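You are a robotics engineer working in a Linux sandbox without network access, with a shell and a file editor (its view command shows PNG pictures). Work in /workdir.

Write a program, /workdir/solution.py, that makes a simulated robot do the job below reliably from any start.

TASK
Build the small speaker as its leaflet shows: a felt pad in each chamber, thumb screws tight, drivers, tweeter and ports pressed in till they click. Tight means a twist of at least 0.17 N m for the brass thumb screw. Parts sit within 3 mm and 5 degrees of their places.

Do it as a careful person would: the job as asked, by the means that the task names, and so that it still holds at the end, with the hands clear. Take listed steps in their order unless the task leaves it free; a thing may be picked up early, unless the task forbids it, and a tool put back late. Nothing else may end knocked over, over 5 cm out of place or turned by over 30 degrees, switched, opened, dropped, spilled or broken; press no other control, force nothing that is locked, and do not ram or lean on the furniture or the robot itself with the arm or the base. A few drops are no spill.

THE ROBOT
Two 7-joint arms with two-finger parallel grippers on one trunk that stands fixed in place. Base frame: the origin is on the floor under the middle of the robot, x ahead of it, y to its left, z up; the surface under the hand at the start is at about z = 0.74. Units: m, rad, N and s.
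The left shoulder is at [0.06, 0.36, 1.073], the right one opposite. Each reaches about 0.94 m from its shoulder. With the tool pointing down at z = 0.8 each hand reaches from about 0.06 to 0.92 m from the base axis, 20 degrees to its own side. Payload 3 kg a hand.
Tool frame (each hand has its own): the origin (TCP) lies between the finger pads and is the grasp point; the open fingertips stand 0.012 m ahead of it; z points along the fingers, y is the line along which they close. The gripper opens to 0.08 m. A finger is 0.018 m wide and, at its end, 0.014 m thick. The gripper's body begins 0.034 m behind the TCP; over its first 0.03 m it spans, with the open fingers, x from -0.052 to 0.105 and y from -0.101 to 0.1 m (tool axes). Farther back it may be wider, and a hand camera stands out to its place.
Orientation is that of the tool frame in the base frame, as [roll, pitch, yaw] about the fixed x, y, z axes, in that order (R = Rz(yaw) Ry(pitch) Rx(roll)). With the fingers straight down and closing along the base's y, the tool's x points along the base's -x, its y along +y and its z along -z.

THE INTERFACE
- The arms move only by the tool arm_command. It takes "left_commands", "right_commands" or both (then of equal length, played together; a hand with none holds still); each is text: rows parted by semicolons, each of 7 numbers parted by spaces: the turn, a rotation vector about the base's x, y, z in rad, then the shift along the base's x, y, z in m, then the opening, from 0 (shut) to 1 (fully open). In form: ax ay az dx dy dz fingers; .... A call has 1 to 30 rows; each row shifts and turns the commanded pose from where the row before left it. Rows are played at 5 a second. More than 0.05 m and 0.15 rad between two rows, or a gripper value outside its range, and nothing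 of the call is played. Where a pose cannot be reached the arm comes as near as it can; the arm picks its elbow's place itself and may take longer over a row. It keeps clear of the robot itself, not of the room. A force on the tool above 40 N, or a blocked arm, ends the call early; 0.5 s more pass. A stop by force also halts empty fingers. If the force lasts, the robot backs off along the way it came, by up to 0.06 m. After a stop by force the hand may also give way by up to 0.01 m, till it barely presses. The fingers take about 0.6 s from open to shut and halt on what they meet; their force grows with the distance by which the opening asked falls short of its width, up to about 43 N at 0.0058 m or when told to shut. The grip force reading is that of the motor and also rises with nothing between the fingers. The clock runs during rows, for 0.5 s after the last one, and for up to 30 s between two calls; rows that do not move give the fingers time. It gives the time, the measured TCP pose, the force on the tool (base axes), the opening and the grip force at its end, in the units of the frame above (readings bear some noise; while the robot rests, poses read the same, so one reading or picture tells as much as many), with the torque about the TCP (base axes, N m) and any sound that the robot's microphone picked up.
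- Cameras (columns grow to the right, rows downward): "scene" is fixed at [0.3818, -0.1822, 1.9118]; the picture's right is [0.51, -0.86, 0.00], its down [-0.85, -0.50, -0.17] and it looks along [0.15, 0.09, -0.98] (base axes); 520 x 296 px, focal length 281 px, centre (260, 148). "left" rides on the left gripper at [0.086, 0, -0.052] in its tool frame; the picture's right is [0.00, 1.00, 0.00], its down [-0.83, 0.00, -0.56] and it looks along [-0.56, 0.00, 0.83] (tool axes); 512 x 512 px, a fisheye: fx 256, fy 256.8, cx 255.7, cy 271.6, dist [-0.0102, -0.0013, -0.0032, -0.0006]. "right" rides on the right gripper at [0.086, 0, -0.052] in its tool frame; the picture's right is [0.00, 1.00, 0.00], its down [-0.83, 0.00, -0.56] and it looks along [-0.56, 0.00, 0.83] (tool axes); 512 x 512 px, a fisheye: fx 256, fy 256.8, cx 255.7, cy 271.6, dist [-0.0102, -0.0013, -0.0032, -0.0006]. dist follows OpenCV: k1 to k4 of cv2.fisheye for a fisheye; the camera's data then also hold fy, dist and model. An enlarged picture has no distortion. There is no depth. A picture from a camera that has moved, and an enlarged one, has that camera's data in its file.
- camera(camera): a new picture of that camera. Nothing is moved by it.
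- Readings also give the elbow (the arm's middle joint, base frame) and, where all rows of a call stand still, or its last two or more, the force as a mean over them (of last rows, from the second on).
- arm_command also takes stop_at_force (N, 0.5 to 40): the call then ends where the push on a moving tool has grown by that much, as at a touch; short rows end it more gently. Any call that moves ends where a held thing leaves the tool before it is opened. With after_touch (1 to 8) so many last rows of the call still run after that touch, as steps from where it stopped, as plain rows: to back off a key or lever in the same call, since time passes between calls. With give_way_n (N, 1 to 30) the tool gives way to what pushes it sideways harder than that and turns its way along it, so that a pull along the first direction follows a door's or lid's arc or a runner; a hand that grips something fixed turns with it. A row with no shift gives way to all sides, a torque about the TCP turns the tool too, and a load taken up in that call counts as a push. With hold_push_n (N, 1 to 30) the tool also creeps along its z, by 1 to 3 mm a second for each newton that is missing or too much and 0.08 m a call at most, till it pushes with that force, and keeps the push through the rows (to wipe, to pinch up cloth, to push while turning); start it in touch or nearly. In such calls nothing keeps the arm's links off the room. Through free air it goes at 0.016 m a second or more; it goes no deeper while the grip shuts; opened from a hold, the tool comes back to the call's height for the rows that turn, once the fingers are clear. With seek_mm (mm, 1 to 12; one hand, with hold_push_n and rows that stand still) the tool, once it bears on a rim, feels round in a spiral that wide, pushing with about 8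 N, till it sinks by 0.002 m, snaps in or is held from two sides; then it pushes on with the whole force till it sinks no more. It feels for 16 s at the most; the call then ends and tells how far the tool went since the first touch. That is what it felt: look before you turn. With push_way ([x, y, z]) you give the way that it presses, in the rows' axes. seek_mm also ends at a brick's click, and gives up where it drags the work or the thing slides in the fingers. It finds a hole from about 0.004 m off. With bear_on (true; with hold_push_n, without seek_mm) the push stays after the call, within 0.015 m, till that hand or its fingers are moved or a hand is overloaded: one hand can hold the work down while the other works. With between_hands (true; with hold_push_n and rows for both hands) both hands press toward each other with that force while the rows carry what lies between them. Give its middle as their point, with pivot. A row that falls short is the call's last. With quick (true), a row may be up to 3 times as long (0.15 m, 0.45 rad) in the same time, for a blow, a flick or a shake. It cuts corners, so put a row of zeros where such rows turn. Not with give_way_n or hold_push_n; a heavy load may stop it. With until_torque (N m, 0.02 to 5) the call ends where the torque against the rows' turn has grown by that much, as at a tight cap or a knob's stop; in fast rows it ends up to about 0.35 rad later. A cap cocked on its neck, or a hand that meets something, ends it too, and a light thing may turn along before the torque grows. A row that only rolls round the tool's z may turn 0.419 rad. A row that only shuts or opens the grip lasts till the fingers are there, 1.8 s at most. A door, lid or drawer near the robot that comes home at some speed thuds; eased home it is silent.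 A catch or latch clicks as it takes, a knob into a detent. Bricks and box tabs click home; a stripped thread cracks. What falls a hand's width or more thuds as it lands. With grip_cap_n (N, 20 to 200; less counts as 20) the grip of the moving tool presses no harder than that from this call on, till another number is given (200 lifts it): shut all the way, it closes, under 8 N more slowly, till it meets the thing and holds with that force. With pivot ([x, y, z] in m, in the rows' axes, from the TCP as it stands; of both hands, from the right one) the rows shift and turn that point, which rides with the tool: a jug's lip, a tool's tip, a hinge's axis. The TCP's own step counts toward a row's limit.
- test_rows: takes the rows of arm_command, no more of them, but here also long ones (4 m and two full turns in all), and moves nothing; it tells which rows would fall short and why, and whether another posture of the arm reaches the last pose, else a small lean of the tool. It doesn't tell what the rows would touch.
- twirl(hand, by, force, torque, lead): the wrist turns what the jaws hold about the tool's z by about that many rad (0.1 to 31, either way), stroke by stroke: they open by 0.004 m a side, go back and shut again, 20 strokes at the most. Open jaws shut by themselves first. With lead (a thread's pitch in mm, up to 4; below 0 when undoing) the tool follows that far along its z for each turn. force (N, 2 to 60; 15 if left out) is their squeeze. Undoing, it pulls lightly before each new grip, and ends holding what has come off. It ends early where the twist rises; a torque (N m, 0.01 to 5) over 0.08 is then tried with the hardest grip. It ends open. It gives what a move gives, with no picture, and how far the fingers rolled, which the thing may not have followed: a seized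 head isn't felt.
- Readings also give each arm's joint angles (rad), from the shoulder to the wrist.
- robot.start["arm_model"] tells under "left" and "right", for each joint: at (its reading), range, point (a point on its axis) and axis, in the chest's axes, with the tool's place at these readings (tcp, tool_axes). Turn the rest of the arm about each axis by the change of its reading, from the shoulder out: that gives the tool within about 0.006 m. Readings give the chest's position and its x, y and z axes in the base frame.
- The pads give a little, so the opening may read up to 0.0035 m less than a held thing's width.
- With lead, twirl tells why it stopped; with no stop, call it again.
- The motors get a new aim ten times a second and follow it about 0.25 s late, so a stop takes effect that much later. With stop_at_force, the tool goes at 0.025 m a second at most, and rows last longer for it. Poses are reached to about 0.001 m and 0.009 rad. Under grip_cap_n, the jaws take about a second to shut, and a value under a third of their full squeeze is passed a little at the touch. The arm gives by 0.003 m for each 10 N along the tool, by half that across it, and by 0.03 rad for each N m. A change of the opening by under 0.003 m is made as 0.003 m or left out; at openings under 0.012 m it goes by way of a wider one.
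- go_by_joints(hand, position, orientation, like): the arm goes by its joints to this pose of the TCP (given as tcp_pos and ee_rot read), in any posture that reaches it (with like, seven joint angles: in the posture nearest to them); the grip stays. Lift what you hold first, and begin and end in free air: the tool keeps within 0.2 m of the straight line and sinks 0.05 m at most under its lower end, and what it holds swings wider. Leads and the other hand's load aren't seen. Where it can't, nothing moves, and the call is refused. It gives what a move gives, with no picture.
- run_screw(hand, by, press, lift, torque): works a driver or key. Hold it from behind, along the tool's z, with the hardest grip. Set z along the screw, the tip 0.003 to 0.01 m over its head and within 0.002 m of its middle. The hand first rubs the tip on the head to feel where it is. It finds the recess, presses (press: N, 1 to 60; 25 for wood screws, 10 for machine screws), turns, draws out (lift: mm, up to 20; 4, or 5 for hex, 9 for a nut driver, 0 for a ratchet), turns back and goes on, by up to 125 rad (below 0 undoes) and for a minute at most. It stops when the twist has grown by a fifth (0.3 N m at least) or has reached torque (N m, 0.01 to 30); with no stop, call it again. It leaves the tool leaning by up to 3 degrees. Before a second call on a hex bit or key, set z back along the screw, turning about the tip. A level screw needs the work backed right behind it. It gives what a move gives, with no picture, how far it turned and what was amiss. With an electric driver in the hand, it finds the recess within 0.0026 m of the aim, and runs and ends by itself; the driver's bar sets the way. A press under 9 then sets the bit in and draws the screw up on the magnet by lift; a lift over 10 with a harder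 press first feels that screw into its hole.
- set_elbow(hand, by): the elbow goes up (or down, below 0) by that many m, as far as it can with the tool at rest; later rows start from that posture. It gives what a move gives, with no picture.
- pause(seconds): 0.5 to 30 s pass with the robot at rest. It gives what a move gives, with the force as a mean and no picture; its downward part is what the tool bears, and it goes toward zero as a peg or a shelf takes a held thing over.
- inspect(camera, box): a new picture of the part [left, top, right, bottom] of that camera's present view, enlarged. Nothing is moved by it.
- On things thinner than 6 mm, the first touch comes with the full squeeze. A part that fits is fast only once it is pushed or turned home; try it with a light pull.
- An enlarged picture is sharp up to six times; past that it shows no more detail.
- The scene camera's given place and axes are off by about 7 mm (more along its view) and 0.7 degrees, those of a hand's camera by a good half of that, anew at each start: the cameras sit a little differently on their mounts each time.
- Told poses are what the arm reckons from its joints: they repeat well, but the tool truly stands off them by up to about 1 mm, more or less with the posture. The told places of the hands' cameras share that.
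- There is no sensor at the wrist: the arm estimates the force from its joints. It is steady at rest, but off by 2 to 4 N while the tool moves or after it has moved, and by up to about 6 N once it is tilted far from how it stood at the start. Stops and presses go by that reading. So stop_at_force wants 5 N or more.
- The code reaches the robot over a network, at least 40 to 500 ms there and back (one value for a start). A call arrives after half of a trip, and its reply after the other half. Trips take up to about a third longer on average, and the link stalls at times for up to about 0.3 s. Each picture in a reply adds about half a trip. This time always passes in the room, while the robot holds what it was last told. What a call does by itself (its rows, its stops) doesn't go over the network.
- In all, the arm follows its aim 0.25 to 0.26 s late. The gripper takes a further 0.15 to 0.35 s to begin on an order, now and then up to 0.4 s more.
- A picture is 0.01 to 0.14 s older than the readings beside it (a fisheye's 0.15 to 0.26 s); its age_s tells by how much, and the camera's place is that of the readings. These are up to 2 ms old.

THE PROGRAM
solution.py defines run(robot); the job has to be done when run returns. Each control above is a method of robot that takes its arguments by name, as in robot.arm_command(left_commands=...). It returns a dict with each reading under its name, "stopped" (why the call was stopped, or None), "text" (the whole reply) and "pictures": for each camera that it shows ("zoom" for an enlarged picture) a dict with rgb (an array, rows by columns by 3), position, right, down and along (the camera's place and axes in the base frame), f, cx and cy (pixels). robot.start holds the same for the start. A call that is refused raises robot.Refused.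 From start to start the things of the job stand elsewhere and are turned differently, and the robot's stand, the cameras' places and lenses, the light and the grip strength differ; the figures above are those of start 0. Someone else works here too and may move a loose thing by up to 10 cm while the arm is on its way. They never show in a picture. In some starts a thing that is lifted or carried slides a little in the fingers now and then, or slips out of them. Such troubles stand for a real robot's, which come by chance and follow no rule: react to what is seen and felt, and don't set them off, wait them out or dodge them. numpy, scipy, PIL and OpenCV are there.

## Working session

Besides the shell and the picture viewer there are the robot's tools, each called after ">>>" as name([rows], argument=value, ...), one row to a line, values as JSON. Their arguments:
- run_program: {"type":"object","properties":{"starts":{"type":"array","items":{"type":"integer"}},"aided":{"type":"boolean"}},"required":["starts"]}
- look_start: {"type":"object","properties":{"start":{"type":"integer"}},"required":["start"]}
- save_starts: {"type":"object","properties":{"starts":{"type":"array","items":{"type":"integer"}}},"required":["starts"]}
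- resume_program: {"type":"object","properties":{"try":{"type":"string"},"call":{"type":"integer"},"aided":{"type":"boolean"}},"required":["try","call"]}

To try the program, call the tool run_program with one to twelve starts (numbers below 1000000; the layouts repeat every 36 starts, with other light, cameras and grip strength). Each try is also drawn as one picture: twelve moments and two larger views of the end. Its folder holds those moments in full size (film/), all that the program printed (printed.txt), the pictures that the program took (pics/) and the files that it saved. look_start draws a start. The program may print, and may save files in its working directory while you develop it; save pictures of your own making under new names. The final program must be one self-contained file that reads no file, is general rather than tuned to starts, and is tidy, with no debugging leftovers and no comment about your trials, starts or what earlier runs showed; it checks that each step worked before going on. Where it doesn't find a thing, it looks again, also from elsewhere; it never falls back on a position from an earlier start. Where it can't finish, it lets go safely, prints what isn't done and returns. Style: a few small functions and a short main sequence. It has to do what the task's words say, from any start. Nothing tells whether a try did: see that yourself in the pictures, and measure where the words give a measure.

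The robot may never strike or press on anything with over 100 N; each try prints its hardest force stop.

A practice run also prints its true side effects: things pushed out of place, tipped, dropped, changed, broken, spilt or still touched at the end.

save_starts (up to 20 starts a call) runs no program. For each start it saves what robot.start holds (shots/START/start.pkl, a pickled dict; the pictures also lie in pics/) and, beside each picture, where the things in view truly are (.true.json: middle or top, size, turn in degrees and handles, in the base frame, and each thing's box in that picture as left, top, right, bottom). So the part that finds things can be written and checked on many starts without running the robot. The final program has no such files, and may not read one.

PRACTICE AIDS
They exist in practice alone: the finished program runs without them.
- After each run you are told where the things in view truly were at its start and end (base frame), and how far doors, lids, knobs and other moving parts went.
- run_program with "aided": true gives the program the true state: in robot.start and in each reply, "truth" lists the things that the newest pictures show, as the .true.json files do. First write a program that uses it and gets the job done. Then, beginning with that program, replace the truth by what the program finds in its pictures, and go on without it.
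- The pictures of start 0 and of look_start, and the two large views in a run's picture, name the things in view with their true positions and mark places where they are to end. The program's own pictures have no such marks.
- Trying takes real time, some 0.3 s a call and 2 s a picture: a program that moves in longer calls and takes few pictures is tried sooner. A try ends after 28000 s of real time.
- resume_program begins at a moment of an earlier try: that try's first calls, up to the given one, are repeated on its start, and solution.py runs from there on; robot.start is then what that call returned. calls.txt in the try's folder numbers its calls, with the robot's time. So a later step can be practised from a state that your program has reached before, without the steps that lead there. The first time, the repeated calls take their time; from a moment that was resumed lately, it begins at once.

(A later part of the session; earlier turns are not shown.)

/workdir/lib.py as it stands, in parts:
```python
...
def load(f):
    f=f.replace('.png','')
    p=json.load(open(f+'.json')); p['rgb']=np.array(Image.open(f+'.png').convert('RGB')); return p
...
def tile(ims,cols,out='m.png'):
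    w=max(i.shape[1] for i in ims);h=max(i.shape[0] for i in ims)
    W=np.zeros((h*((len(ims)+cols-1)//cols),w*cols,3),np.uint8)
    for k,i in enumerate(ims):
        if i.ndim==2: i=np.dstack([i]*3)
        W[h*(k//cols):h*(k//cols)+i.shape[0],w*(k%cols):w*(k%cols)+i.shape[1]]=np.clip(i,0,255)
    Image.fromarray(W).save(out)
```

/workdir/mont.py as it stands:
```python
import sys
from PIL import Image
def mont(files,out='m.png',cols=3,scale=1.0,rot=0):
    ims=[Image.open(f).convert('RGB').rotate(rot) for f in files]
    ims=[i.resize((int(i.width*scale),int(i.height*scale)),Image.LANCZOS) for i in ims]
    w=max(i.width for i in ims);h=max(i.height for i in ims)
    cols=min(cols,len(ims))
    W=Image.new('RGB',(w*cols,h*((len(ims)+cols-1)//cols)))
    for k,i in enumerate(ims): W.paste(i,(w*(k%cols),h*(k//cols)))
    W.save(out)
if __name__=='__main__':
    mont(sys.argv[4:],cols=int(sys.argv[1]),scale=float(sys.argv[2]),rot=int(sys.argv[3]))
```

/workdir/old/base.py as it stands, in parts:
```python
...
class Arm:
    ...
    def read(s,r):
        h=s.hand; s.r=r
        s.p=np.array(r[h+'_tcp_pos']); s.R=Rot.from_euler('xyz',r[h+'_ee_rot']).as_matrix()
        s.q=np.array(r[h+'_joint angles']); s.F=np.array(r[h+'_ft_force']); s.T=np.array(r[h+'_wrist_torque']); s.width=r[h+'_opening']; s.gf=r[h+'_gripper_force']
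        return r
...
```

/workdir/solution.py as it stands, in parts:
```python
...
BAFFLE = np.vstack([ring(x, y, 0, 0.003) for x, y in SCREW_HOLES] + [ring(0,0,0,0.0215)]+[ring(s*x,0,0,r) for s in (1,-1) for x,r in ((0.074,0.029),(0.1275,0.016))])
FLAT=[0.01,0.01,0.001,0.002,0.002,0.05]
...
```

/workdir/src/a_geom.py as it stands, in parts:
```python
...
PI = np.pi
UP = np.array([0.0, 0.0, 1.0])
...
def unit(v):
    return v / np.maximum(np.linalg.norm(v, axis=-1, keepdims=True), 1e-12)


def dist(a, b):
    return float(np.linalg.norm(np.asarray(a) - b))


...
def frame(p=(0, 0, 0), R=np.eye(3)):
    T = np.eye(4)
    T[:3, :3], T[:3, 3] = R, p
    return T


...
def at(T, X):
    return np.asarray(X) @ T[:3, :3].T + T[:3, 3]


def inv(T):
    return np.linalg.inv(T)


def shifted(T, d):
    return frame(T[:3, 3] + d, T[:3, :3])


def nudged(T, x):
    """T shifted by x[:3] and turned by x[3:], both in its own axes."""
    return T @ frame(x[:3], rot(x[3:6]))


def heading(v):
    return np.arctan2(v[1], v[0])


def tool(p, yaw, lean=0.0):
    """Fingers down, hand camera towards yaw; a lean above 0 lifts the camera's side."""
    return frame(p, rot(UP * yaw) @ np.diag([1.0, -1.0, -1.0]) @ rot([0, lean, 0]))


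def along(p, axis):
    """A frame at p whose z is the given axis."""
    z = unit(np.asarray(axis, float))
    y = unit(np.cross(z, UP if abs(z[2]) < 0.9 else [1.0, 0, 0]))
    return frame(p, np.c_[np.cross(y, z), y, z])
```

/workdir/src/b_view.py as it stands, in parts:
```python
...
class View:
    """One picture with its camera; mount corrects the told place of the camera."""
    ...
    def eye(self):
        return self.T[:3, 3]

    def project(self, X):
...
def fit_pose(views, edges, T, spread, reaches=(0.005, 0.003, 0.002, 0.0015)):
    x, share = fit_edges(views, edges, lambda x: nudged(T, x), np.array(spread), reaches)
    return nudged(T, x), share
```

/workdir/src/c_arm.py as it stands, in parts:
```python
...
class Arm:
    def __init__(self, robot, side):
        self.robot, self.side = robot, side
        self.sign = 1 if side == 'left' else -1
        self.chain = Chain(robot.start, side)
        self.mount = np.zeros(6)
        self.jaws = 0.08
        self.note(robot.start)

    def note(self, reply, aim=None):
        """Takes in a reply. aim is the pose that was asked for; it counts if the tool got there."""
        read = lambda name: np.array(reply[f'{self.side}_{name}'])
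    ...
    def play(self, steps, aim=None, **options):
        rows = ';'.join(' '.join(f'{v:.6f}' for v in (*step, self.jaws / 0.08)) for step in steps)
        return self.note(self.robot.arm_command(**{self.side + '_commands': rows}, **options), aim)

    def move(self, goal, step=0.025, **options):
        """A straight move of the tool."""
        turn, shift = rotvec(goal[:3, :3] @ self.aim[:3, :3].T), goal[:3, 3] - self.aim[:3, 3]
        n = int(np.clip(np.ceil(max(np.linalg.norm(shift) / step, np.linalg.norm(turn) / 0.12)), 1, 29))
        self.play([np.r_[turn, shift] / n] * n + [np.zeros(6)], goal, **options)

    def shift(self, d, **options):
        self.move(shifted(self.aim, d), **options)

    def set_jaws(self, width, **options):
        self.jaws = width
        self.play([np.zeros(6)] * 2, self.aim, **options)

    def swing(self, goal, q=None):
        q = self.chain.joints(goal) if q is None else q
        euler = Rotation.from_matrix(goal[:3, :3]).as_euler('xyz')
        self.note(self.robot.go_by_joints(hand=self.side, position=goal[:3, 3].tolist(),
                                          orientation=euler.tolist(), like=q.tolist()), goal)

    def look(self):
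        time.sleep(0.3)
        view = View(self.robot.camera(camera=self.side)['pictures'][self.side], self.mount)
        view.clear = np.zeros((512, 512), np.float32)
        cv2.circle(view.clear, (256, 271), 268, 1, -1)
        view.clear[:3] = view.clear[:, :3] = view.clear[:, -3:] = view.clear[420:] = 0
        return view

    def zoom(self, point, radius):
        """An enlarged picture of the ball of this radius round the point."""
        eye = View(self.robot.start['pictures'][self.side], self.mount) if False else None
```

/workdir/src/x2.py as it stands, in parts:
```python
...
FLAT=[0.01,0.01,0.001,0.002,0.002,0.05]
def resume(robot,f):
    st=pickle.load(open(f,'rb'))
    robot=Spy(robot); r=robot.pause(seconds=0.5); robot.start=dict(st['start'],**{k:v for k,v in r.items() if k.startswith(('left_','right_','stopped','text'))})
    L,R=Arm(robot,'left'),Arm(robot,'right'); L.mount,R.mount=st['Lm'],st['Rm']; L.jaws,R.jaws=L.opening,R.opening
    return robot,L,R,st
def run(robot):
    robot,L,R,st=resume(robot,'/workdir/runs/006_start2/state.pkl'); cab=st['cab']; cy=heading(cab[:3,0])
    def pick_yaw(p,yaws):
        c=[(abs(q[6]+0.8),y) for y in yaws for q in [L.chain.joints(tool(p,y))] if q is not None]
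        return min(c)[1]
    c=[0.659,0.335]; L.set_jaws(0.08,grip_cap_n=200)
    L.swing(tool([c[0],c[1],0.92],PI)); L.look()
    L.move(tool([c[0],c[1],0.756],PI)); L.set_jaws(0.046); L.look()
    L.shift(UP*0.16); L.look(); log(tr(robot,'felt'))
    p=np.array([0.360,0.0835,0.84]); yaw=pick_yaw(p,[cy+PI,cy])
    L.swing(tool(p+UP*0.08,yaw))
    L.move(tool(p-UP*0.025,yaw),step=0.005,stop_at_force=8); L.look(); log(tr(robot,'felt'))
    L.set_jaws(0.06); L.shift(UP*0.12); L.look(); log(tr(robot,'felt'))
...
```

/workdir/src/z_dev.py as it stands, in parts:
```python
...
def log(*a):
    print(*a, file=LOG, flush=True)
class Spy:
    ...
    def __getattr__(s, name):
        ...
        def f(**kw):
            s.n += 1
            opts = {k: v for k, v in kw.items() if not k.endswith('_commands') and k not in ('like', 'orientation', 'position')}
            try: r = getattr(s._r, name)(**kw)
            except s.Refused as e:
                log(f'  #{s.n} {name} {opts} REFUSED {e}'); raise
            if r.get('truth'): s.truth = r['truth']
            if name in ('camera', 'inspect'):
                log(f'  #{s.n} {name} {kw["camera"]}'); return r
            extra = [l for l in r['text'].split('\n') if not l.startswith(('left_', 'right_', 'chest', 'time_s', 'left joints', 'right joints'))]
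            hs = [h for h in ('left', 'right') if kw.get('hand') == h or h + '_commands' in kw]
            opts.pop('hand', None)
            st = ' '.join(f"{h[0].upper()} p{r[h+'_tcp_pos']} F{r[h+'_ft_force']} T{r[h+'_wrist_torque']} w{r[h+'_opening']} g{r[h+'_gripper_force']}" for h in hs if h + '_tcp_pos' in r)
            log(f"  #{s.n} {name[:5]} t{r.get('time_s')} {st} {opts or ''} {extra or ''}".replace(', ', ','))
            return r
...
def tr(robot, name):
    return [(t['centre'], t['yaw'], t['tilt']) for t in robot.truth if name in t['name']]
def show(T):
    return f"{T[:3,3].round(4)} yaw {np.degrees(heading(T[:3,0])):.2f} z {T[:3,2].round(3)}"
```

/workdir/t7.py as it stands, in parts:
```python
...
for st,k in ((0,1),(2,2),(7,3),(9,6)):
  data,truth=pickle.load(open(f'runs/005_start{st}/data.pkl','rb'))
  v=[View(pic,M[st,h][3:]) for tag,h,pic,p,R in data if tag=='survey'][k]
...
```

View /workdir/m.png

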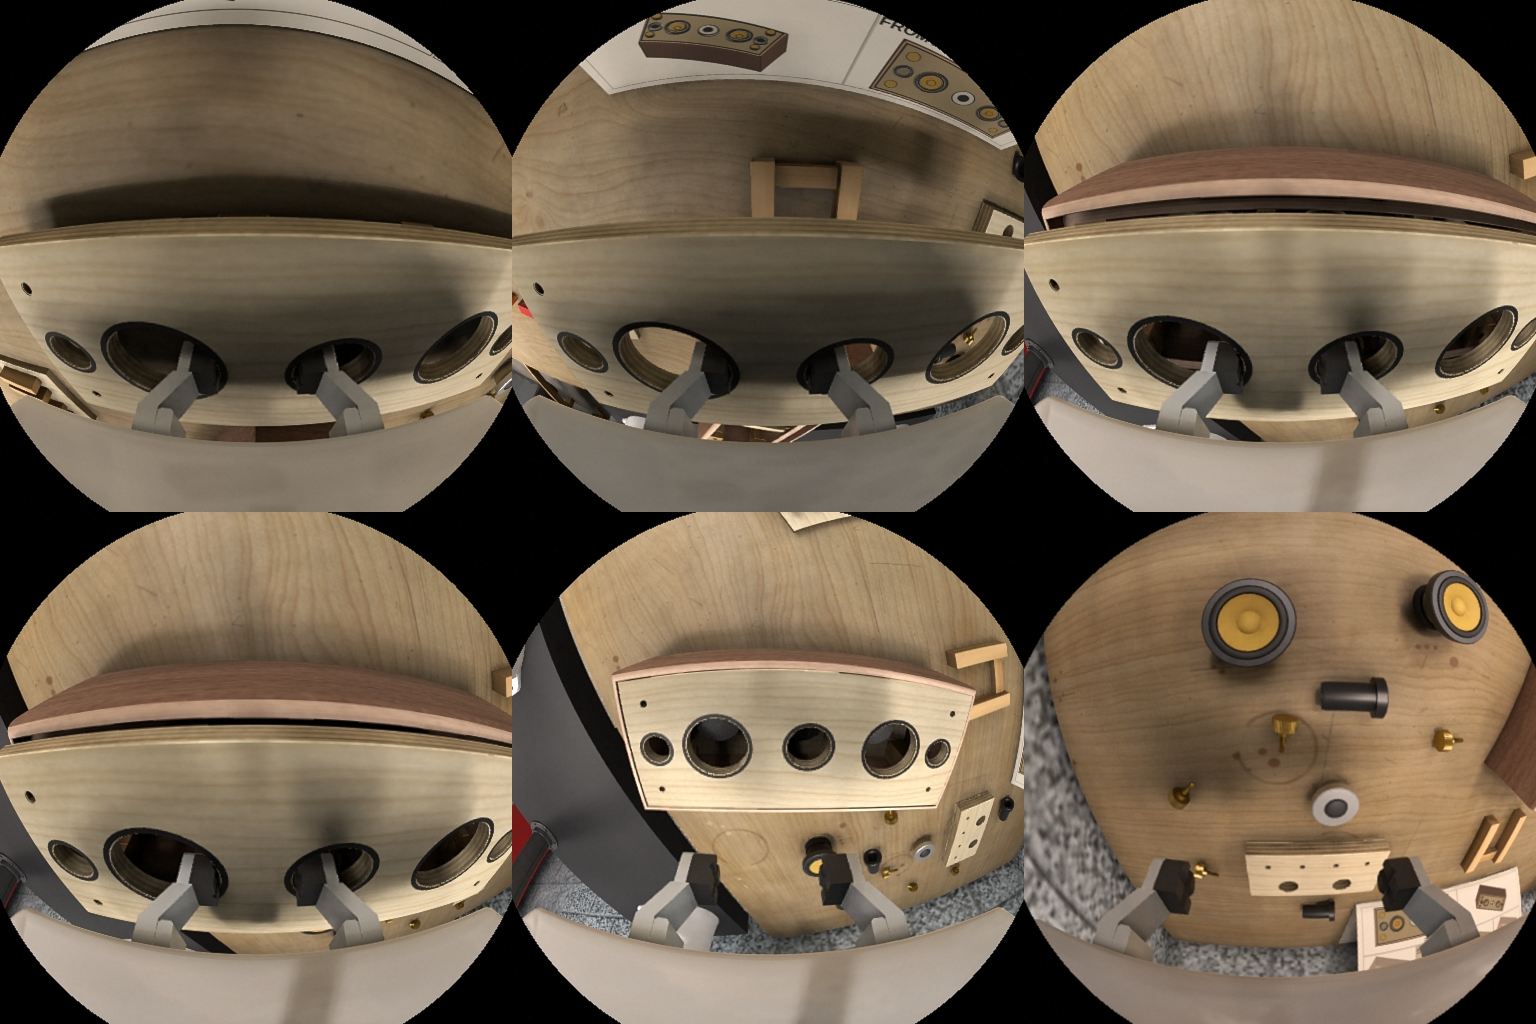

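```bash
cd /workdir; python3 - <<'E'
s=open('src/c_arm.py').read()
i=s.index('    def zoom(')
s=s[:i]+'''    def zoom(self, point, radius):
        """An enlarged picture of the ball of this radius round the point."""
        self.camera.T = nudged(self.T @ self.perch, self.mount)
        uv = self.camera.project(point + radius * np.r_[np.eye(3), -np.eye(3)] @ self.camera.T[:3, :3].T)
        middle, half = uv.mean(0), max(np.ptp(uv, axis=0).max() / 2, 42)
        box = np.clip(np.r_[middle - half, middle + half], 0, 512).round().astype(int).tolist()
        return View(self.robot.inspect(camera=self.side, box=box)['pictures']['zoom'], self.mount)


'''
s=s.replace('''        self.note(robot.start)
''','''        self.note(robot.start)
        self.camera = View(robot.start['pictures'][side], self.mount)
        self.perch = inv(self.T) @ self.camera.told
''')
open('src/c_arm.py','w').write(s)
s=open('src/x2.py').read()
s=s[:s.index('def resume')]
s+='''def resume(robot,f):
    st=pickle.load(open(f,'rb'))
    robot=Spy(robot); r=robot.camera(camera='left'); robot.start=st['start']
    L,R=Arm(robot,'left'),Arm(robot,'right'); L.mount,R.mount=st['Lm'],st['Rm']
    r=robot.pause(seconds=0.5); L.note(r); R.note(r)
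    L.jaws,R.jaws=min(L.opening,0.08),min(R.opening,0.08)
    return robot,L,R,st
DATA=[]
def snap(A,tag,p=None,r=0.03):
    v=A.look(); DATA.append((tag,A.side,A.robot.last,A.T,A.opening,A.robot.truth))
    if p is not None:
        v=A.zoom(p,r); DATA.append((tag+'z',A.side,A.robot.last,A.T,A.opening,A.robot.truth))
    pickle.dump(DATA,open('data.pkl','wb'))
    return v
def near(robot,name,p):
    return min(tr(robot,name),key=lambda t:dist(t[0],p),default=None)
'''
open('src/x0.py','w').write(s)
s=open('src/z_dev.py').read()
s=s.replace("log(f'  #{s.n} {name} {kw[\"camera\"]}'); return r","s.last=list(r['pictures'].values())[0]; log(f'  #{s.n} {name} {kw[\"camera\"]}'); return r")
open('src/z_dev.py','w').write(s)
E
cat > src/x3.py <<'E'
def run(robot):
    robot,L,R,st=resume(robot,'/workdir/runs/007_start2/state.pkl'); baf=st['baf']
    y=np.radians(-6); c=np.array([0.543,-0.303,0.751]); tip=np.array([np.cos(y),np.sin(y),0])
    part=along(c-tip*0.016,-tip)
    g=tool(c+tip*0.008+UP*0.004,y)
    R.set_jaws(0.03); R.swing(shifted(g,UP*0.1)); snap(R,'above',c); R.move(shifted(g,UP*0.03)); snap(R,'near',c)
    R.move(g,step=0.005,stop_at_force=8); snap(R,'at',c); R.set_jaws(0); snap(R,'shut',c)
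    held=inv(R.T)@part
    R.shift(UP*0.12); snap(R,'lifted',R.p); log(near(robot,'screw',R.p))
    s=np.sqrt(0.5)
    G=frame([0.5,-0.25,0.92],np.c_[[0,-s,-s],np.cross([0,s,-s],[0,-s,-s]),[0,s,-s]])
    R.swing(G); snap(R,'offer',R.p); log(near(robot,'screw',R.p))
    P=R.T@held; a=P[:3,2]; x=np.array([0,s,-s]); x=unit(x-a*(a@x))
    K=frame(P[:3,3]+a*0.001,np.c_[x,np.cross(-a,x),-a])
    L.set_jaws(0.04); L.swing(shifted(K,a*0.12)); snap(L,'take0',P[:3,3])
    L.move(shifted(K,a*0.03)); snap(L,'take1',P[:3,3]); snap(R,'give1',P[:3,3])
    L.move(K,step=0.005,stop_at_force=8); snap(L,'take2',P[:3,3]); snap(R,'give2',P[:3,3])
    L.set_jaws(0); snap(L,'take3',P[:3,3]); R.set_jaws(0.03); R.move(R.aim@frame([0.02,0,-0.03])); R.move(R.aim@frame([0.02,0,-0.06]))
    snap(L,'take4',P[:3,3]); log(show(L.T),near(robot,'screw',L.p))
    R.swing(tool([0.35,-0.45,1.08],PI))
    h=at(baf,[0.131,-0.041,0])
    L.swing(tool(h+UP*0.06,PI)); snap(L,'hole0',L.p-UP*0.02,0.04); log(show(L.T),near(robot,'screw',L.p))
    L.move(tool(h+UP*0.037,PI)); snap(L,'hole1',L.p-UP*0.02,0.03)
    L.move(tool(h+UP*0.018,PI),step=0.003,stop_at_force=6); snap(L,'hole2',L.p-UP*0.02,0.03); log(h,near(robot,'screw',L.p))
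E
cat src/a_geom.py src/b_view.py src/c_arm.py src/z_dev.py src/x0.py src/x3.py > solution.py; tail -2 runs/007_start2/calls.txt
```

```text
128 204.7 s go_by_joints
129 205.1 s camera
```

>>> resume_program(try="007_start2", call=129, aided=true)

```text
start 2: the program ran to its end; ended at 255 s after 53 calls; force stops 0; side effects: cs screw1 is still touched; picture: runs/008_start2/film.png
truly, at the start (base frame, m): small speaker cabinet middle [0.439, 0.057, 0.79], turned 161.0 degrees; window brace middle [0.511, 0.323, 0.787], turned -80.0 degrees; window brace middle [0.563, 0.332, 0.787], turned -80.0 degrees; felt pad middle [0.655, 0.337, 0.75], turned -59.0 degrees; felt pad middle [0.748, 0.347, 0.75], turned -146.0 degrees; felt pad middle [0.767, 0.251, 0.75], turned -90.0 degrees; small baffle middle [0.705, 0.047, 0.768], turned -85.0 degrees; brass thumb screw middle [0.54, -0.135, 0.751], turned 96.0 degrees; brass thumb screw middle [0.543, -0.303, 0.751], turned -6.0 degrees; brass thumb screw middle [0.732, -0.402, 0.751], turned 70.0 degrees; brass thumb screw middle [0.601, -0.402, 0.751], turned 133.0 degrees; cone driver middle [0.416, -0.174, 0.762], turned -165.0 degrees; cone driver middle [0.45, -0.326, 0.762], turned -110.0 degrees; dome tweeter middle [0.608, -0.253, 0.753], turned 39.0 degrees; port tube middle [0.831, -0.243, 0.755], turned 4.0 degrees; port tube middle [0.506, -0.248, 0.755], turned -167.0 degrees
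truly, at the end (base frame, m): small speaker cabinet middle [0.439, 0.057, 0.79], turned 161.0 degrees; window brace middle [0.402, 0.068, 0.787], turned -109.0 degrees; felt pad middle [0.521, 0.028, 0.759], turned -111.0 degrees; small baffle middle [0.439, 0.057, 0.834], turned -19.0 degrees; brass thumb screw middle [0.54, -0.135, 0.751], turned 96.0 degrees; brass thumb screw middle [0.552, -0.025, 0.856], turned -1.0 degrees; brass thumb screw middle [0.732, -0.402, 0.751], turned 70.0 degrees; brass thumb screw middle [0.601, -0.402, 0.751], turned 133.0 degrees; cone driver middle [0.416, -0.174, 0.762], turned -165.0 degrees; cone driver middle [0.45, -0.326, 0.762], turned -110.0 degrees; dome tweeter middle [0.608, -0.253, 0.753], turned 39.0 degrees; port tube middle [0.831, -0.243, 0.755], turned 4.0 degrees; port tube middle [0.506, -0.248, 0.755], turned -167.0 degrees; baffle rest middle [0.705, 0.046, 0.751], turned -85.0 degrees; fittings block middle [0.72, -0.26, 0.752], turned -90.0 degrees; speaker leaflet middle [0.925, 0.034, 0.873], turned -88.0 degrees
```

```bash
cd /workdir; grep -v -e camera -e inspect runs/008_start2/log.txt | cut -c1-260; cat > dm.py <<'E'
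from lib import *
D=pickle.load(open(sys.argv[1]+'/data.pkl','rb'))
cols,scale=int(sys.argv[2]),float(sys.argv[3]); tags=sys.argv[4:]
if not tags: print([d[0] for d in D])
ims=[]
for t in tags:
    for d in D:
        if d[0]==t:
            im=cv2.resize(d[2]['rgb'],None,fx=scale,fy=scale,interpolation=cv2.INTER_AREA); cv2.putText(im,t,(3,14),0,0.5,(255,255,0)); ims.append(im)
if ims: tile(ims,cols)
E
python3 dm.py runs/008_start2 4 0.7 nearz shutz offer take0 take1z give1 take2z give2 take4z hole0z hole1z hole2z
```

```text
  #2 pause t206.3  {'seconds': 0.5} 
  #3 arm_c t207.9 R p[0.5056,-0.2479,0.8998] F[0.4,0.0,0.4] T[-0.12,-0.03,-0.12] w0.0303 g0.1  
  #4 go_by t213.0 R p[0.5516,-0.3039,0.8549] F[-0.8,0.6,-1.3] T[-0.22,-0.04,-0.11] w0.0303 g0.1  
  #7 arm_c t215.0 R p[0.5509,-0.304,0.7853] F[0.1,-0.6,-0.8] T[-0.12,-0.03,-0.07] w0.0303 g0.1  
  #10 arm_c t217.8 R p[0.5512,-0.3041,0.7549] F[0.1,0.3,-0.5] T[-0.24,-0.07,0.03] w0.0303 g0.0 {'stop_at_force': 8} 
  #13 arm_c t219.9 R p[0.5512,-0.3041,0.755] F[0.2,0.4,-0.6] T[-0.25,-0.08,0.06] w0.0031 g31.4  
  #16 arm_c t222.3 R p[0.5504,-0.3037,0.8751] F[0.3,0.8,-1.3] T[-0.2,0.0,-0.21] w0.0031 g31.4  
([0.542, -0.303, 0.871], -95.0, 90)
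  #19 go_by t225.3 R p[0.4996,-0.2503,0.9203] F[1.7,-1.5,1.2] T[-0.09,-0.05,-0.09] w0.0031 g30.6  
([0.5, -0.241, 0.924], -91.0, 45)
  #22 arm_c t227.1 L p[0.3503,0.4999,1.0802] F[0.1,0.3,1.1] T[0.14,0.24,-0.1] w0.0398 g0.1  
  #23 go_by t229.6 L p[0.4992,-0.1449,1.0205] F[1.1,-0.8,-1.6] T[-0.16,0.13,-0.13] w0.0398 g0.0  
  #26 arm_c t231.8 L p[0.4995,-0.2088,0.9565] F[1.2,-0.1,0.5] T[-0.12,0.26,0.07] w0.0398 g0.1  
  #31 arm_c t235.3 L p[0.4999,-0.2289,0.9356] F[0.8,-1.1,-0.7] T[-0.22,0.28,0.05] w0.0398 g0.0 {'stop_at_force': 8} 
  #36 arm_c t237.9 L p[0.5003,-0.2287,0.9356] F[2.6,-0.5,-0.8] T[-0.23,0.28,-0.13] w0.0208 g30.8  
  #39 arm_c t240.0 R p[0.5001,-0.2495,0.9198] F[1.8,-1.1,1.6] T[-0.21,-0.06,-0.02] w0.0302 g0.0  
  #40 arm_c t241.2 R p[0.4996,-0.2851,0.927] F[3.1,-1.1,0.6] T[-0.2,0.11,0.18] w0.0302 g0.1  
  #41 arm_c t242.6 R p[0.4998,-0.3421,0.9556] F[2.3,-1.8,2.3] T[-0.38,0.06,0.1] w0.0302 g0.0  
[ 0.5003 -0.2287  0.9356] yaw 90.01 z [ 0.007 -0.706 -0.708] ([0.499, -0.241, 0.923], -91.0, 45)
  #44 go_by t246.9 R p[0.3504,-0.4501,1.0799] F[-0.3,0.0,-0.3] T[-0.06,-0.08,-0.14] w0.0302 g0.1  
  #45 go_by t250.9 L p[0.5525,-0.0258,0.9008] F[-0.4,-0.3,0.7] T[-0.05,-0.17,0.2] w0.0208 g31.1  
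[ 0.5525 -0.0258  0.9008] yaw -179.79 z [-0.005  0.    -1.   ] ([0.552, -0.026, 0.883], -1.0, 0)
  #48 arm_c t252.5 L p[0.5518,-0.0253,0.8776] F[-0.8,0.2,0.7] T[-0.09,-0.13,0.02] w0.0208 g31.2  
  #51 arm_c t254.4 L p[0.552,-0.0258,0.873] F[-1.3,0.0,0.4] T[0.0,-0.08,-0.02] w0.0208 g31.1 {'stop_at_force': 6} ["stopped in row 4 (left hand): the force on the tool changed by as much as was asked; the commanded pose now lies on the row's line,as far along 
[ 0.5523 -0.0256  0.8404] ([0.552, -0.025, 0.856], -1.0, 0)
```

View /workdir/m.png

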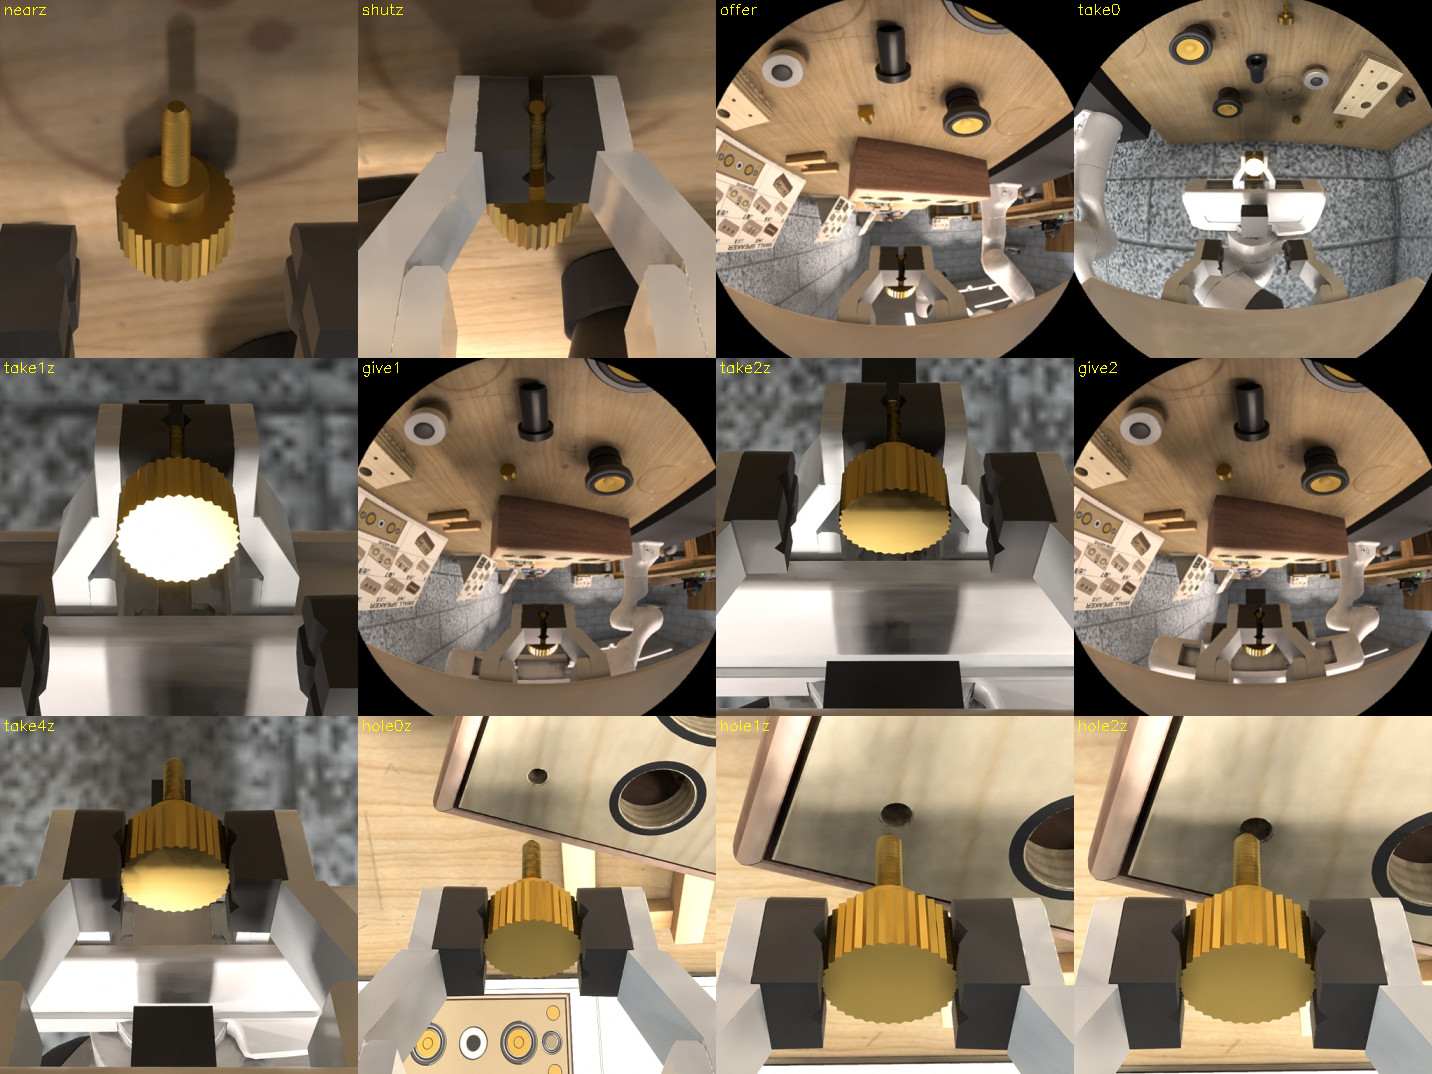

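```bash
cd /workdir; cat > src/x4.py <<'E'
def run(robot):
    robot,L,R,st=resume(robot,'/workdir/runs/007_start2/state.pkl'); baf=st['baf']; L.jaws=0
    h=at(baf,[0.131,-0.041,0]); Z=[np.zeros(6)]*2
    L.play(Z,hold_push_n=8,seek_mm=4); snap(L,'seek',L.p-UP*0.02); log(near(robot,'screw',L.p))
    L.shift(-UP*0.012,step=0.003,stop_at_force=6); snap(L,'down',L.p-UP*0.02); log(near(robot,'screw',L.p))
    for k in range(4):
        L.note(robot.twirl(hand='left',by=31,torque=0.25,lead=0.8)); log(L.q,show(L.T)); snap(L,'tw%d'%k,L.p-UP*0.01); log(near(robot,'screw',L.p))
        if 'twist' in L.text or 'torque of' in L.text: break
    L.jaws=0.04; L.shift(UP*0.1); snap(L,'screwed',h); log(near(robot,'screw',L.p))
    L.swing(tool([0.35,0.5,1.08],PI))
    v=None
    for name,c,top,x,w in (('driver',[0.416,-0.174],0.783,0.074,0.08),('tweeter',[0.608,-0.253],0.764,0,0.07)):
        R.set_jaws(w); g=tool([c[0],c[1],top-0.002],PI-0.5)
        R.swing(shifted(g,UP*0.1)); snap(R,name+'above',g[:3,3],0.05); R.move(shifted(g,UP*0.03)); R.move(g,step=0.005,stop_at_force=8); R.set_jaws(0)
        R.shift(UP*0.15); snap(R,name+'held',R.p-UP*0.015,0.045); log(near(robot,name,R.p))
        p=at(baf,[x,0,0]); yaw=heading(baf[:3,0])+PI
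        R.swing(tool(p+UP*0.10,yaw)); v=R.look(); b,sh=fit_pose([v],BAFFLE,baf,FLAT); log('baf',show(b),sh); p=at(b,[x,0,0])
        R.move(tool(p+UP*(top-0.74+0.005),yaw)); snap(R,name+'over',R.p-UP*0.015,0.045); log(near(robot,name,R.p))
        R.move(tool(p+UP*0.005,yaw),step=0.005,stop_at_force=8); snap(R,name+'in',R.p-UP*0.01,0.045); log(near(robot,name,R.p))
        R.play([np.zeros(6)]*10,hold_push_n=20); snap(R,name+'press',R.p-UP*0.01,0.045); log(near(robot,name,R.p))
        R.set_jaws(w); R.shift(UP*0.1); snap(R,name+'left',p,0.045); log(near(robot,name,R.p))
E
cat src/a_geom.py src/b_view.py src/c_arm.py src/z_dev.py src/x0.py src/x4.py > solution.py; tail -1 runs/008_start2/calls.txt
```

```text
182 255.0 s inspect
```

>>> resume_program(try="008_start2", call=182, aided=true)

```text
start 2: the program ran to its end; ended at 341 s after 74 calls; force stops 1, the hardest at 40 N; side effects: cs baffle is still touched; picture: runs/009_start2/film.png
truly, at the start (base frame, m): small speaker cabinet middle [0.439, 0.057, 0.79], turned 161.0 degrees; window brace middle [0.511, 0.323, 0.787], turned -80.0 degrees; window brace middle [0.563, 0.332, 0.787], turned -80.0 degrees; felt pad middle [0.655, 0.337, 0.75], turned -59.0 degrees; felt pad middle [0.748, 0.347, 0.75], turned -146.0 degrees; felt pad middle [0.767, 0.251, 0.75], turned -90.0 degrees; small baffle middle [0.705, 0.047, 0.768], turned -85.0 degrees; brass thumb screw middle [0.54, -0.135, 0.751], turned 96.0 degrees; brass thumb screw middle [0.543, -0.303, 0.751], turned -6.0 degrees; brass thumb screw middle [0.732, -0.402, 0.751], turned 70.0 degrees; brass thumb screw middle [0.601, -0.402, 0.751], turned 133.0 degrees; cone driver middle [0.416, -0.174, 0.762],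 turned -165.0 degrees; cone driver middle [0.45, -0.326, 0.762], turned -110.0 degrees; dome tweeter middle [0.608, -0.253, 0.753], turned 39.0 degrees; port tube middle [0.831, -0.243, 0.755], turned 4.0 degrees; port tube middle [0.506, -0.248, 0.755], turned -167.0 degrees
truly, at the end (base frame, m): small speaker cabinet middle [0.439, 0.057, 0.79], turned 161.0 degrees; window brace middle [0.403, 0.068, 0.787], turned -109.0 degrees; window brace middle [0.475, 0.045, 0.787], turned -109.0 degrees; felt pad middle [0.358, 0.084, 0.759], turned -82.0 degrees; felt pad middle [0.441, 0.056, 0.759], turned -172.0 degrees; felt pad middle [0.521, 0.028, 0.759], turned -111.0 degrees; small baffle middle [0.439, 0.059, 0.921], turned -19.0 degrees; brass thumb screw middle [0.54, -0.135, 0.751], turned 96.0 degrees; brass thumb screw middle [0.573, -0.312, 0.756], turned -178.0 degrees; brass thumb screw middle [0.732, -0.402, 0.751], turned 70.0 degrees; brass thumb screw middle [0.601, -0.402, 0.751], turned 133.0 degrees; cone driver middle [0.509, 0.035, 0.915], turned -156.0 degrees; cone driver middle [0.45, -0.326, 0.762], turned -110.0 degrees; dome tweeter middle [0.458, -0.144, 0.759], turned 7.0 degrees; port tube middle [0.831, -0.243, 0.755], turned 4.0 degrees; port tube middle [0.506, -0.248, 0.755], turned -167.0 degrees
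```

```bash
cd /workdir; grep -v -e camera -e inspect runs/009_start2/log.txt | cut -c1-460; python3 dm.py runs/009_start2 4 0.7 seekz downz tw0z screwed driverabovez driverheldz driveroverz driverinz driverpressz driverleft tweeterabovez tweeterheld
```

```text
  #2 pause t257.2  {'seconds': 0.5} 
  #3 arm_c t262.4 L p[0.554,-0.0239,0.8533] F[-1.2,0.7,1.6] T[-0.15,-0.12,0.15] w0.0 g24.0 {'hold_push_n': 8,'seek_mm': 4} ['the left tool went since the first touch: [0.0023,0.0023,0.0]','stops so far: 1,the hardest at 40 N','stopped in row 2 (left hand): the force on the tool passed its limit at 40 N (the readings are from after the stop); the commanded pose is now the measured one']
([0.54, -0.135, 0.751], 96.0, 90)
  #6 arm_c t264.2 L p[0.5535,-0.0244,0.8533] F[-1.0,0.4,0.1] T[-0.14,-0.09,-0.05] w0.0 g0.0 {'stop_at_force': 6} ['stops so far: 1,the hardest at 40 N',"stopped in row 3 (left hand): the force on the tool changed by as much as was asked; the commanded pose now lies on the row's line,as far along as the tool got"]
([0.54, -0.135, 0.751], 96.0, 90)
  #9 twirl t266.9 L p[0.5537,-0.0244,0.8533] F[-1.1,0.5,0.1] T[-0.16,-0.1,-0.05] w0.0 g0.0 {'by': 31,'torque': 0.25,'lead': 0.8} ['stops so far: 1,the hardest at 40 N','fingers rolled: 0.0','strokes: 0','stopped: the jaws are shut,and hold nothing']
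[ 0.639  0.527  0.023  1.929 -0.017  0.684  0.675] [ 0.5537 -0.0244  0.8533] yaw -179.79 z [ 0.002 -0.002 -1.   ]
([0.54, -0.135, 0.751], 96.0, 90)
  #12 twirl t269.7 L p[0.5537,-0.0244,0.8533] F[-1.0,0.5,0.1] T[-0.15,-0.09,-0.06] w0.0 g0.0 {'by': 31,'torque': 0.25,'lead': 0.8} ['stops so far: 1,the hardest at 40 N','fingers rolled: 0.0','strokes: 0','stopped: the jaws are shut,and hold nothing']
[ 0.639  0.527  0.023  1.929 -0.017  0.684  0.675] [ 0.5537 -0.0244  0.8533] yaw -179.79 z [ 0.002 -0.002 -1.   ]
([0.54, -0.135, 0.751], 96.0, 90)
  #15 twirl t272.4 L p[0.5537,-0.0244,0.8533] F[-1.0,0.4,0.0] T[-0.13,-0.09,-0.06] w0.0 g0.0 {'by': 31,'torque': 0.25,'lead': 0.8} ['stops so far: 1,the hardest at 40 N','fingers rolled: 0.0','strokes: 0','stopped: the jaws are shut,and hold nothing']
[ 0.639  0.527  0.023  1.929 -0.017  0.684  0.675] [ 0.5537 -0.0244  0.8533] yaw -179.79 z [ 0.002 -0.002 -1.   ]
([0.54, -0.135, 0.751], 96.0, 90)
  #18 twirl t275.1 L p[0.5537,-0.0244,0.8533] F[-1.0,0.4,0.0] T[-0.13,-0.09,-0.07] w0.0 g0.0 {'by': 31,'torque': 0.25,'lead': 0.8} ['stops so far: 1,the hardest at 40 N','fingers rolled: 0.0','strokes: 0','stopped: the jaws are shut,and hold nothing']
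[ 0.639  0.527  0.023  1.929 -0.017  0.684  0.675] [ 0.5537 -0.0244  0.8533] yaw -179.79 z [ 0.002 -0.002 -1.   ]
([0.54, -0.135, 0.751], 96.0, 90)
  #21 arm_c t277.3 L p[0.5539,-0.0246,0.9531] F[-1.4,-0.2,0.0] T[0.05,-0.04,0.04] w0.04 g0.0  ['stops so far: 1,the hardest at 40 N']
([0.54, -0.135, 0.751], 96.0, 90)
  #24 go_by t280.7 L p[0.3503,0.5001,1.0799] F[0.9,-0.5,0.5] T[-0.04,0.25,-0.07] w0.04 g0.0  ['stops so far: 1,the hardest at 40 N']
  #25 arm_c t282.3 R p[0.3497,-0.4498,1.0797] F[0.1,-0.3,-0.1] T[-0.08,-0.11,-0.04] w0.08 g0.0  ['stops so far: 1,the hardest at 40 N']
  #26 go_by t284.8 R p[0.4162,-0.1744,0.8806] F[-1.2,-0.6,-0.1] T[0.03,-0.27,0.04] w0.08 g0.1  ['stops so far: 1,the hardest at 40 N']
  #29 arm_c t286.9 R p[0.4162,-0.174,0.8108] F[-0.8,0.0,-1.2] T[-0.11,-0.1,-0.05] w0.08 g0.0  ['stops so far: 1,the hardest at 40 N']
  #30 arm_c t289.1 R p[0.4157,-0.1735,0.7808] F[0.4,-0.3,0.3] T[-0.13,-0.13,0.01] w0.08 g0.0 {'stop_at_force': 8} ['stops so far: 1,the hardest at 40 N']
  #31 arm_c t291.2 R p[0.416,-0.1739,0.7808] F[-0.5,-0.7,-0.1] T[-0.11,-0.23,-0.1] w0.0595 g31.1  ['stops so far: 1,the hardest at 40 N']
  #32 arm_c t293.4 R p[0.4157,-0.1745,0.9304] F[0.4,0.9,-2.1] T[-0.12,-0.02,-0.09] w0.0595 g31.4  ['stops so far: 1,the hardest at 40 N']
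([0.416, -0.174, 0.912], -165.0, 0)
  #35 go_by t295.9 R p[0.5119,0.032,0.9399] F[0.3,-0.2,-2.2] T[-0.08,-0.17,-0.03] w0.0595 g31.4  ['stops so far: 1,the hardest at 40 N']
baf [0.4386 0.0572 0.8404] yaw -18.26 z [ 0.002 -0.001  1.   ] 0.7516778523489933
  #37 arm_c t297.8 R p[0.5087,0.0341,0.8879] F[0.1,-0.5,-1.3] T[-0.05,-0.09,0.09] w0.0595 g30.6  ['stops so far: 1,the hardest at 40 N']
([0.509, 0.034, 0.869], -156.0, 0)
  #40 arm_c t301.0 R p[0.5092,0.0341,0.8518] F[0.2,-0.8,-2.1] T[0.05,-0.09,0.07] w0.0595 g30.6 {'stop_at_force': 8} ['stops so far: 1,the hardest at 40 N',"stopped in row 10 (right hand): the force on the tool changed by as much as was asked; the commanded pose now lies on the row's line,as far along as the tool got"]
([0.509, 0.034, 0.833], -156.0, 0)
  #43 arm_c t304.3 R p[0.5092,0.0341,0.8517] F[-7.2,-7.5,19.7] T[-0.09,0.05,0.07] w0.0595 g31.4 {'hold_push_n': 20} ['stops so far: 1,the hardest at 40 N']
([0.509, 0.034, 0.833], -156.0, 0)
  #46 arm_c t307.1 R p[0.5092,0.034,0.8517] F[-0.7,-0.5,-1.2] T[0.01,-0.12,0.04] w0.0796 g0.1  ['stops so far: 1,the hardest at 40 N']
  #47 arm_c t308.8 R p[0.5095,0.0347,0.9414] F[-0.7,-0.1,-1.1] T[-0.18,-0.15,-0.01] w0.0796 g0.0  ['stops so far: 1,the hardest at 40 N']
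([0.509, 0.034, 0.828], -156.0, 0)
  #50 arm_c t310.8 R p[0.5094,0.0347,0.9423] F[-0.5,0.5,-0.6] T[-0.25,-0.11,-0.02] w0.0696 g0.1  ['stops so far: 1,the hardest at 40 N']
  #51 go_by t312.5 R p[0.6078,-0.2532,0.8621] F[0.6,-1.0,-1.3] T[0.12,0.0,-0.06] w0.0696 g0.1  ['stops so far: 1,the hardest at 40 N']
  #54 arm_c t314.5 R p[0.6083,-0.2531,0.7917] F[-0.4,-0.5,0.6] T[-0.14,-0.12,-0.04] w0.0696 g0.2  ['stops so far: 1,the hardest at 40 N']
  #55 arm_c t316.7 R p[0.6078,-0.2533,0.7619] F[-0.5,-0.2,-0.3] T[-0.04,-0.21,0.02] w0.0696 g0.0 {'stop_at_force': 8} ['stops so far: 1,the hardest at 40 N']
  #56 arm_c t318.9 R p[0.6077,-0.2533,0.7621] F[-0.4,-0.6,-0.1] T[-0.04,-0.19,0.0] w0.0445 g31.4  ['stops so far: 1,the hardest at 40 N']
  #57 arm_c t321.1 R p[0.608,-0.2527,0.9116] F[0.2,0.6,-1.6] T[-0.13,0.02,-0.16] w0.0445 g31.3  ['stops so far: 1,the hardest at 40 N']
([0.608, -0.253, 0.903], 39.0, 0)
  #60 go_by t323.4 R p[0.4795,0.0169,0.9368] F[-0.8,1.5,1.2] T[-0.16,-0.11,-0.17] w0.0357 g0.1  ['heard: thud','stops so far: 1,the hardest at 40 N','stopped (right hand): the held thing left the tool; the commanded pose is now the measured one']
baf [0.4376 0.0589 0.8404] yaw -18.08 z [ 0.    -0.002  1.   ] 0.8662420382165605
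  #62 arm_c t325.5 R p[0.4413,0.0541,0.8671] F[-0.5,-0.1,-0.2] T[-0.15,-0.11,-0.1] w0.0 g24.1  ['stops so far: 1,the hardest at 40 N']
([0.458, -0.144, 0.759], 7.0, 66)
  #65 arm_c t327.9 R p[0.4373,0.0588,0.8467] F[-0.5,-0.3,0.0] T[-0.04,-0.13,0.06] w0.0 g24.3 {'stop_at_force': 8} ['stops so far: 1,the hardest at 40 N']
([0.458, -0.144, 0.759], 7.0, 66)
  #68 arm_c t331.2 R p[0.4387,0.0586,0.8319] F[-6.2,-10.9,21.2] T[0.06,-0.11,0.18] w0.0 g24.5 {'hold_push_n': 20} ['stops so far: 1,the hardest at 40 N']
([0.458, -0.144, 0.759], 7.0, 66)
  #71 arm_c t338.2 R p[0.4387,0.0585,0.8323] F[-0.8,-2.3,2.6] T[-0.07,-0.09,0.06] w0.0 g0.0  ['stops so far: 1,the hardest at 40 N']
  #72 arm_c t339.9 R p[0.4373,0.0592,0.9221] F[-0.6,0.3,-5.9] T[-0.05,-0.06,-0.19] w0.0062 g0.0  ['stops so far: 1,the hardest at 40 N']
([0.458, -0.144, 0.759], 7.0, 66)
```

View /workdir/m.png

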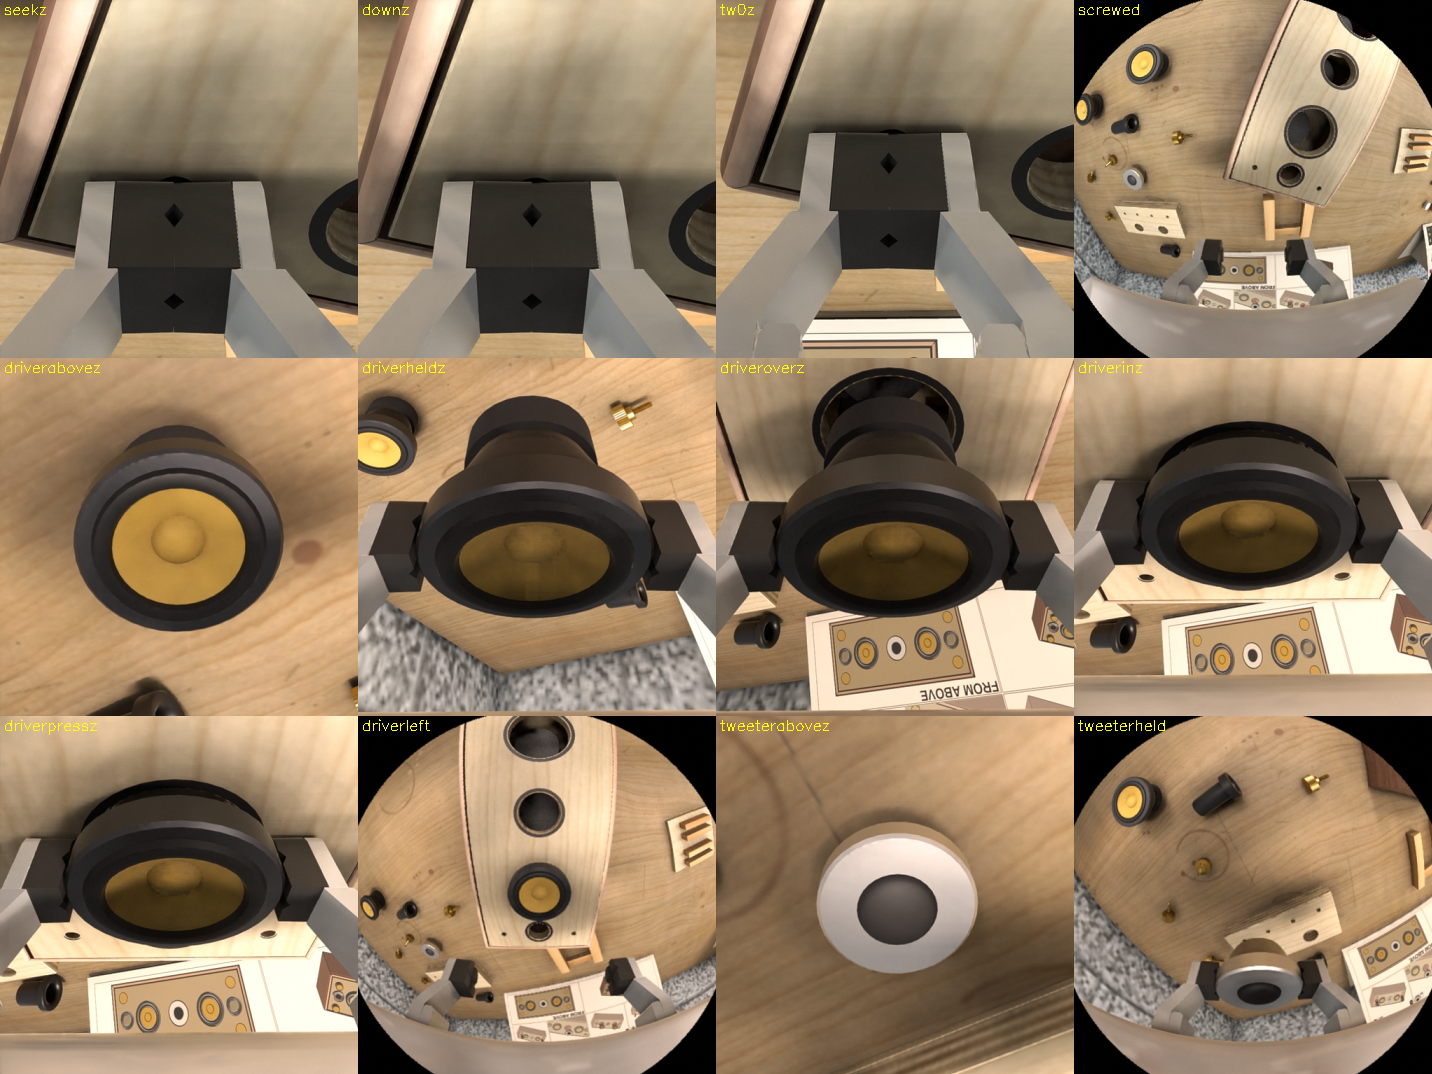

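```bash
cd /workdir; ls runs/009_start2/pics | grep png | tr '\n' ' ' | cut -c1-400; echo; paste <(sed -n '128,184p' runs/008_start2/calls.txt) <(sed -n '128,184p' runs/009_start2/calls.txt) | awk 'NR%3==0'; f=$(ls runs/009_start2/pics/*left.png | sed -n 1,2p); python3 mont.py 3 0.8 0 $f runs/009_start2/film/$(ls runs/009_start2/film | head -1); ls runs/009_start2/film
```

```text
217_zoom.png 218_left.png 221_left.png 222_zoom.png 224_left.png 225_zoom.png 228_left.png 229_zoom.png 231_left.png 232_zoom.png 234_left.png 235_zoom.png 237_left.png 238_zoom.png 240_left.png 241_zoom.png 246_right.png 247_zoom.png 252_right.png 253_zoom.png 255_right.png 258_right.png 259_zoom.png 261_right.png 262_zoom.png 264_right.png 265_zoom.png 268_right.png 269_zoom.png 272_right.png 27

130 205.2 s camera	130 205.2 s camera
133 213.0 s go_by_joints	133 213.0 s go_by_joints
136 215.0 s arm_command	136 215.0 s arm_command
139 217.8 s arm_command	139 217.8 s arm_command
142 219.9 s arm_command	142 219.9 s arm_command
145 222.3 s arm_command	145 221.9 s arm_command
148 225.3 s go_by_joints	148 224.8 s go_by_joints
151 227.1 s arm_command	151 226.8 s arm_command
154 230.1 s inspect	154 229.8 s inspect
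157 232.4 s inspect	157 232.2 s inspect
160 235.3 s arm_command	160 235.1 s arm_command
163 236.3 s camera	163 236.2 s camera
166 238.3 s camera	166 238.2 s camera
169 241.2 s arm_command	169 241.2 s arm_command
172 243.2 s inspect	172 243.2 s inspect
175 251.2 s camera	175 251.3 s camera
178 252.9 s camera	178 252.9 s camera
181 254.8 s camera	181 255.8 s camera
	184 257.2 s pause
00_205s.png
01_215s.png
02_227s.png
03_240s.png
04_253s.png
05_267s.png
06_267s.png
07_282s.png
08_298s.png
09_315s.png
10_331s.png
11_341s.png
```

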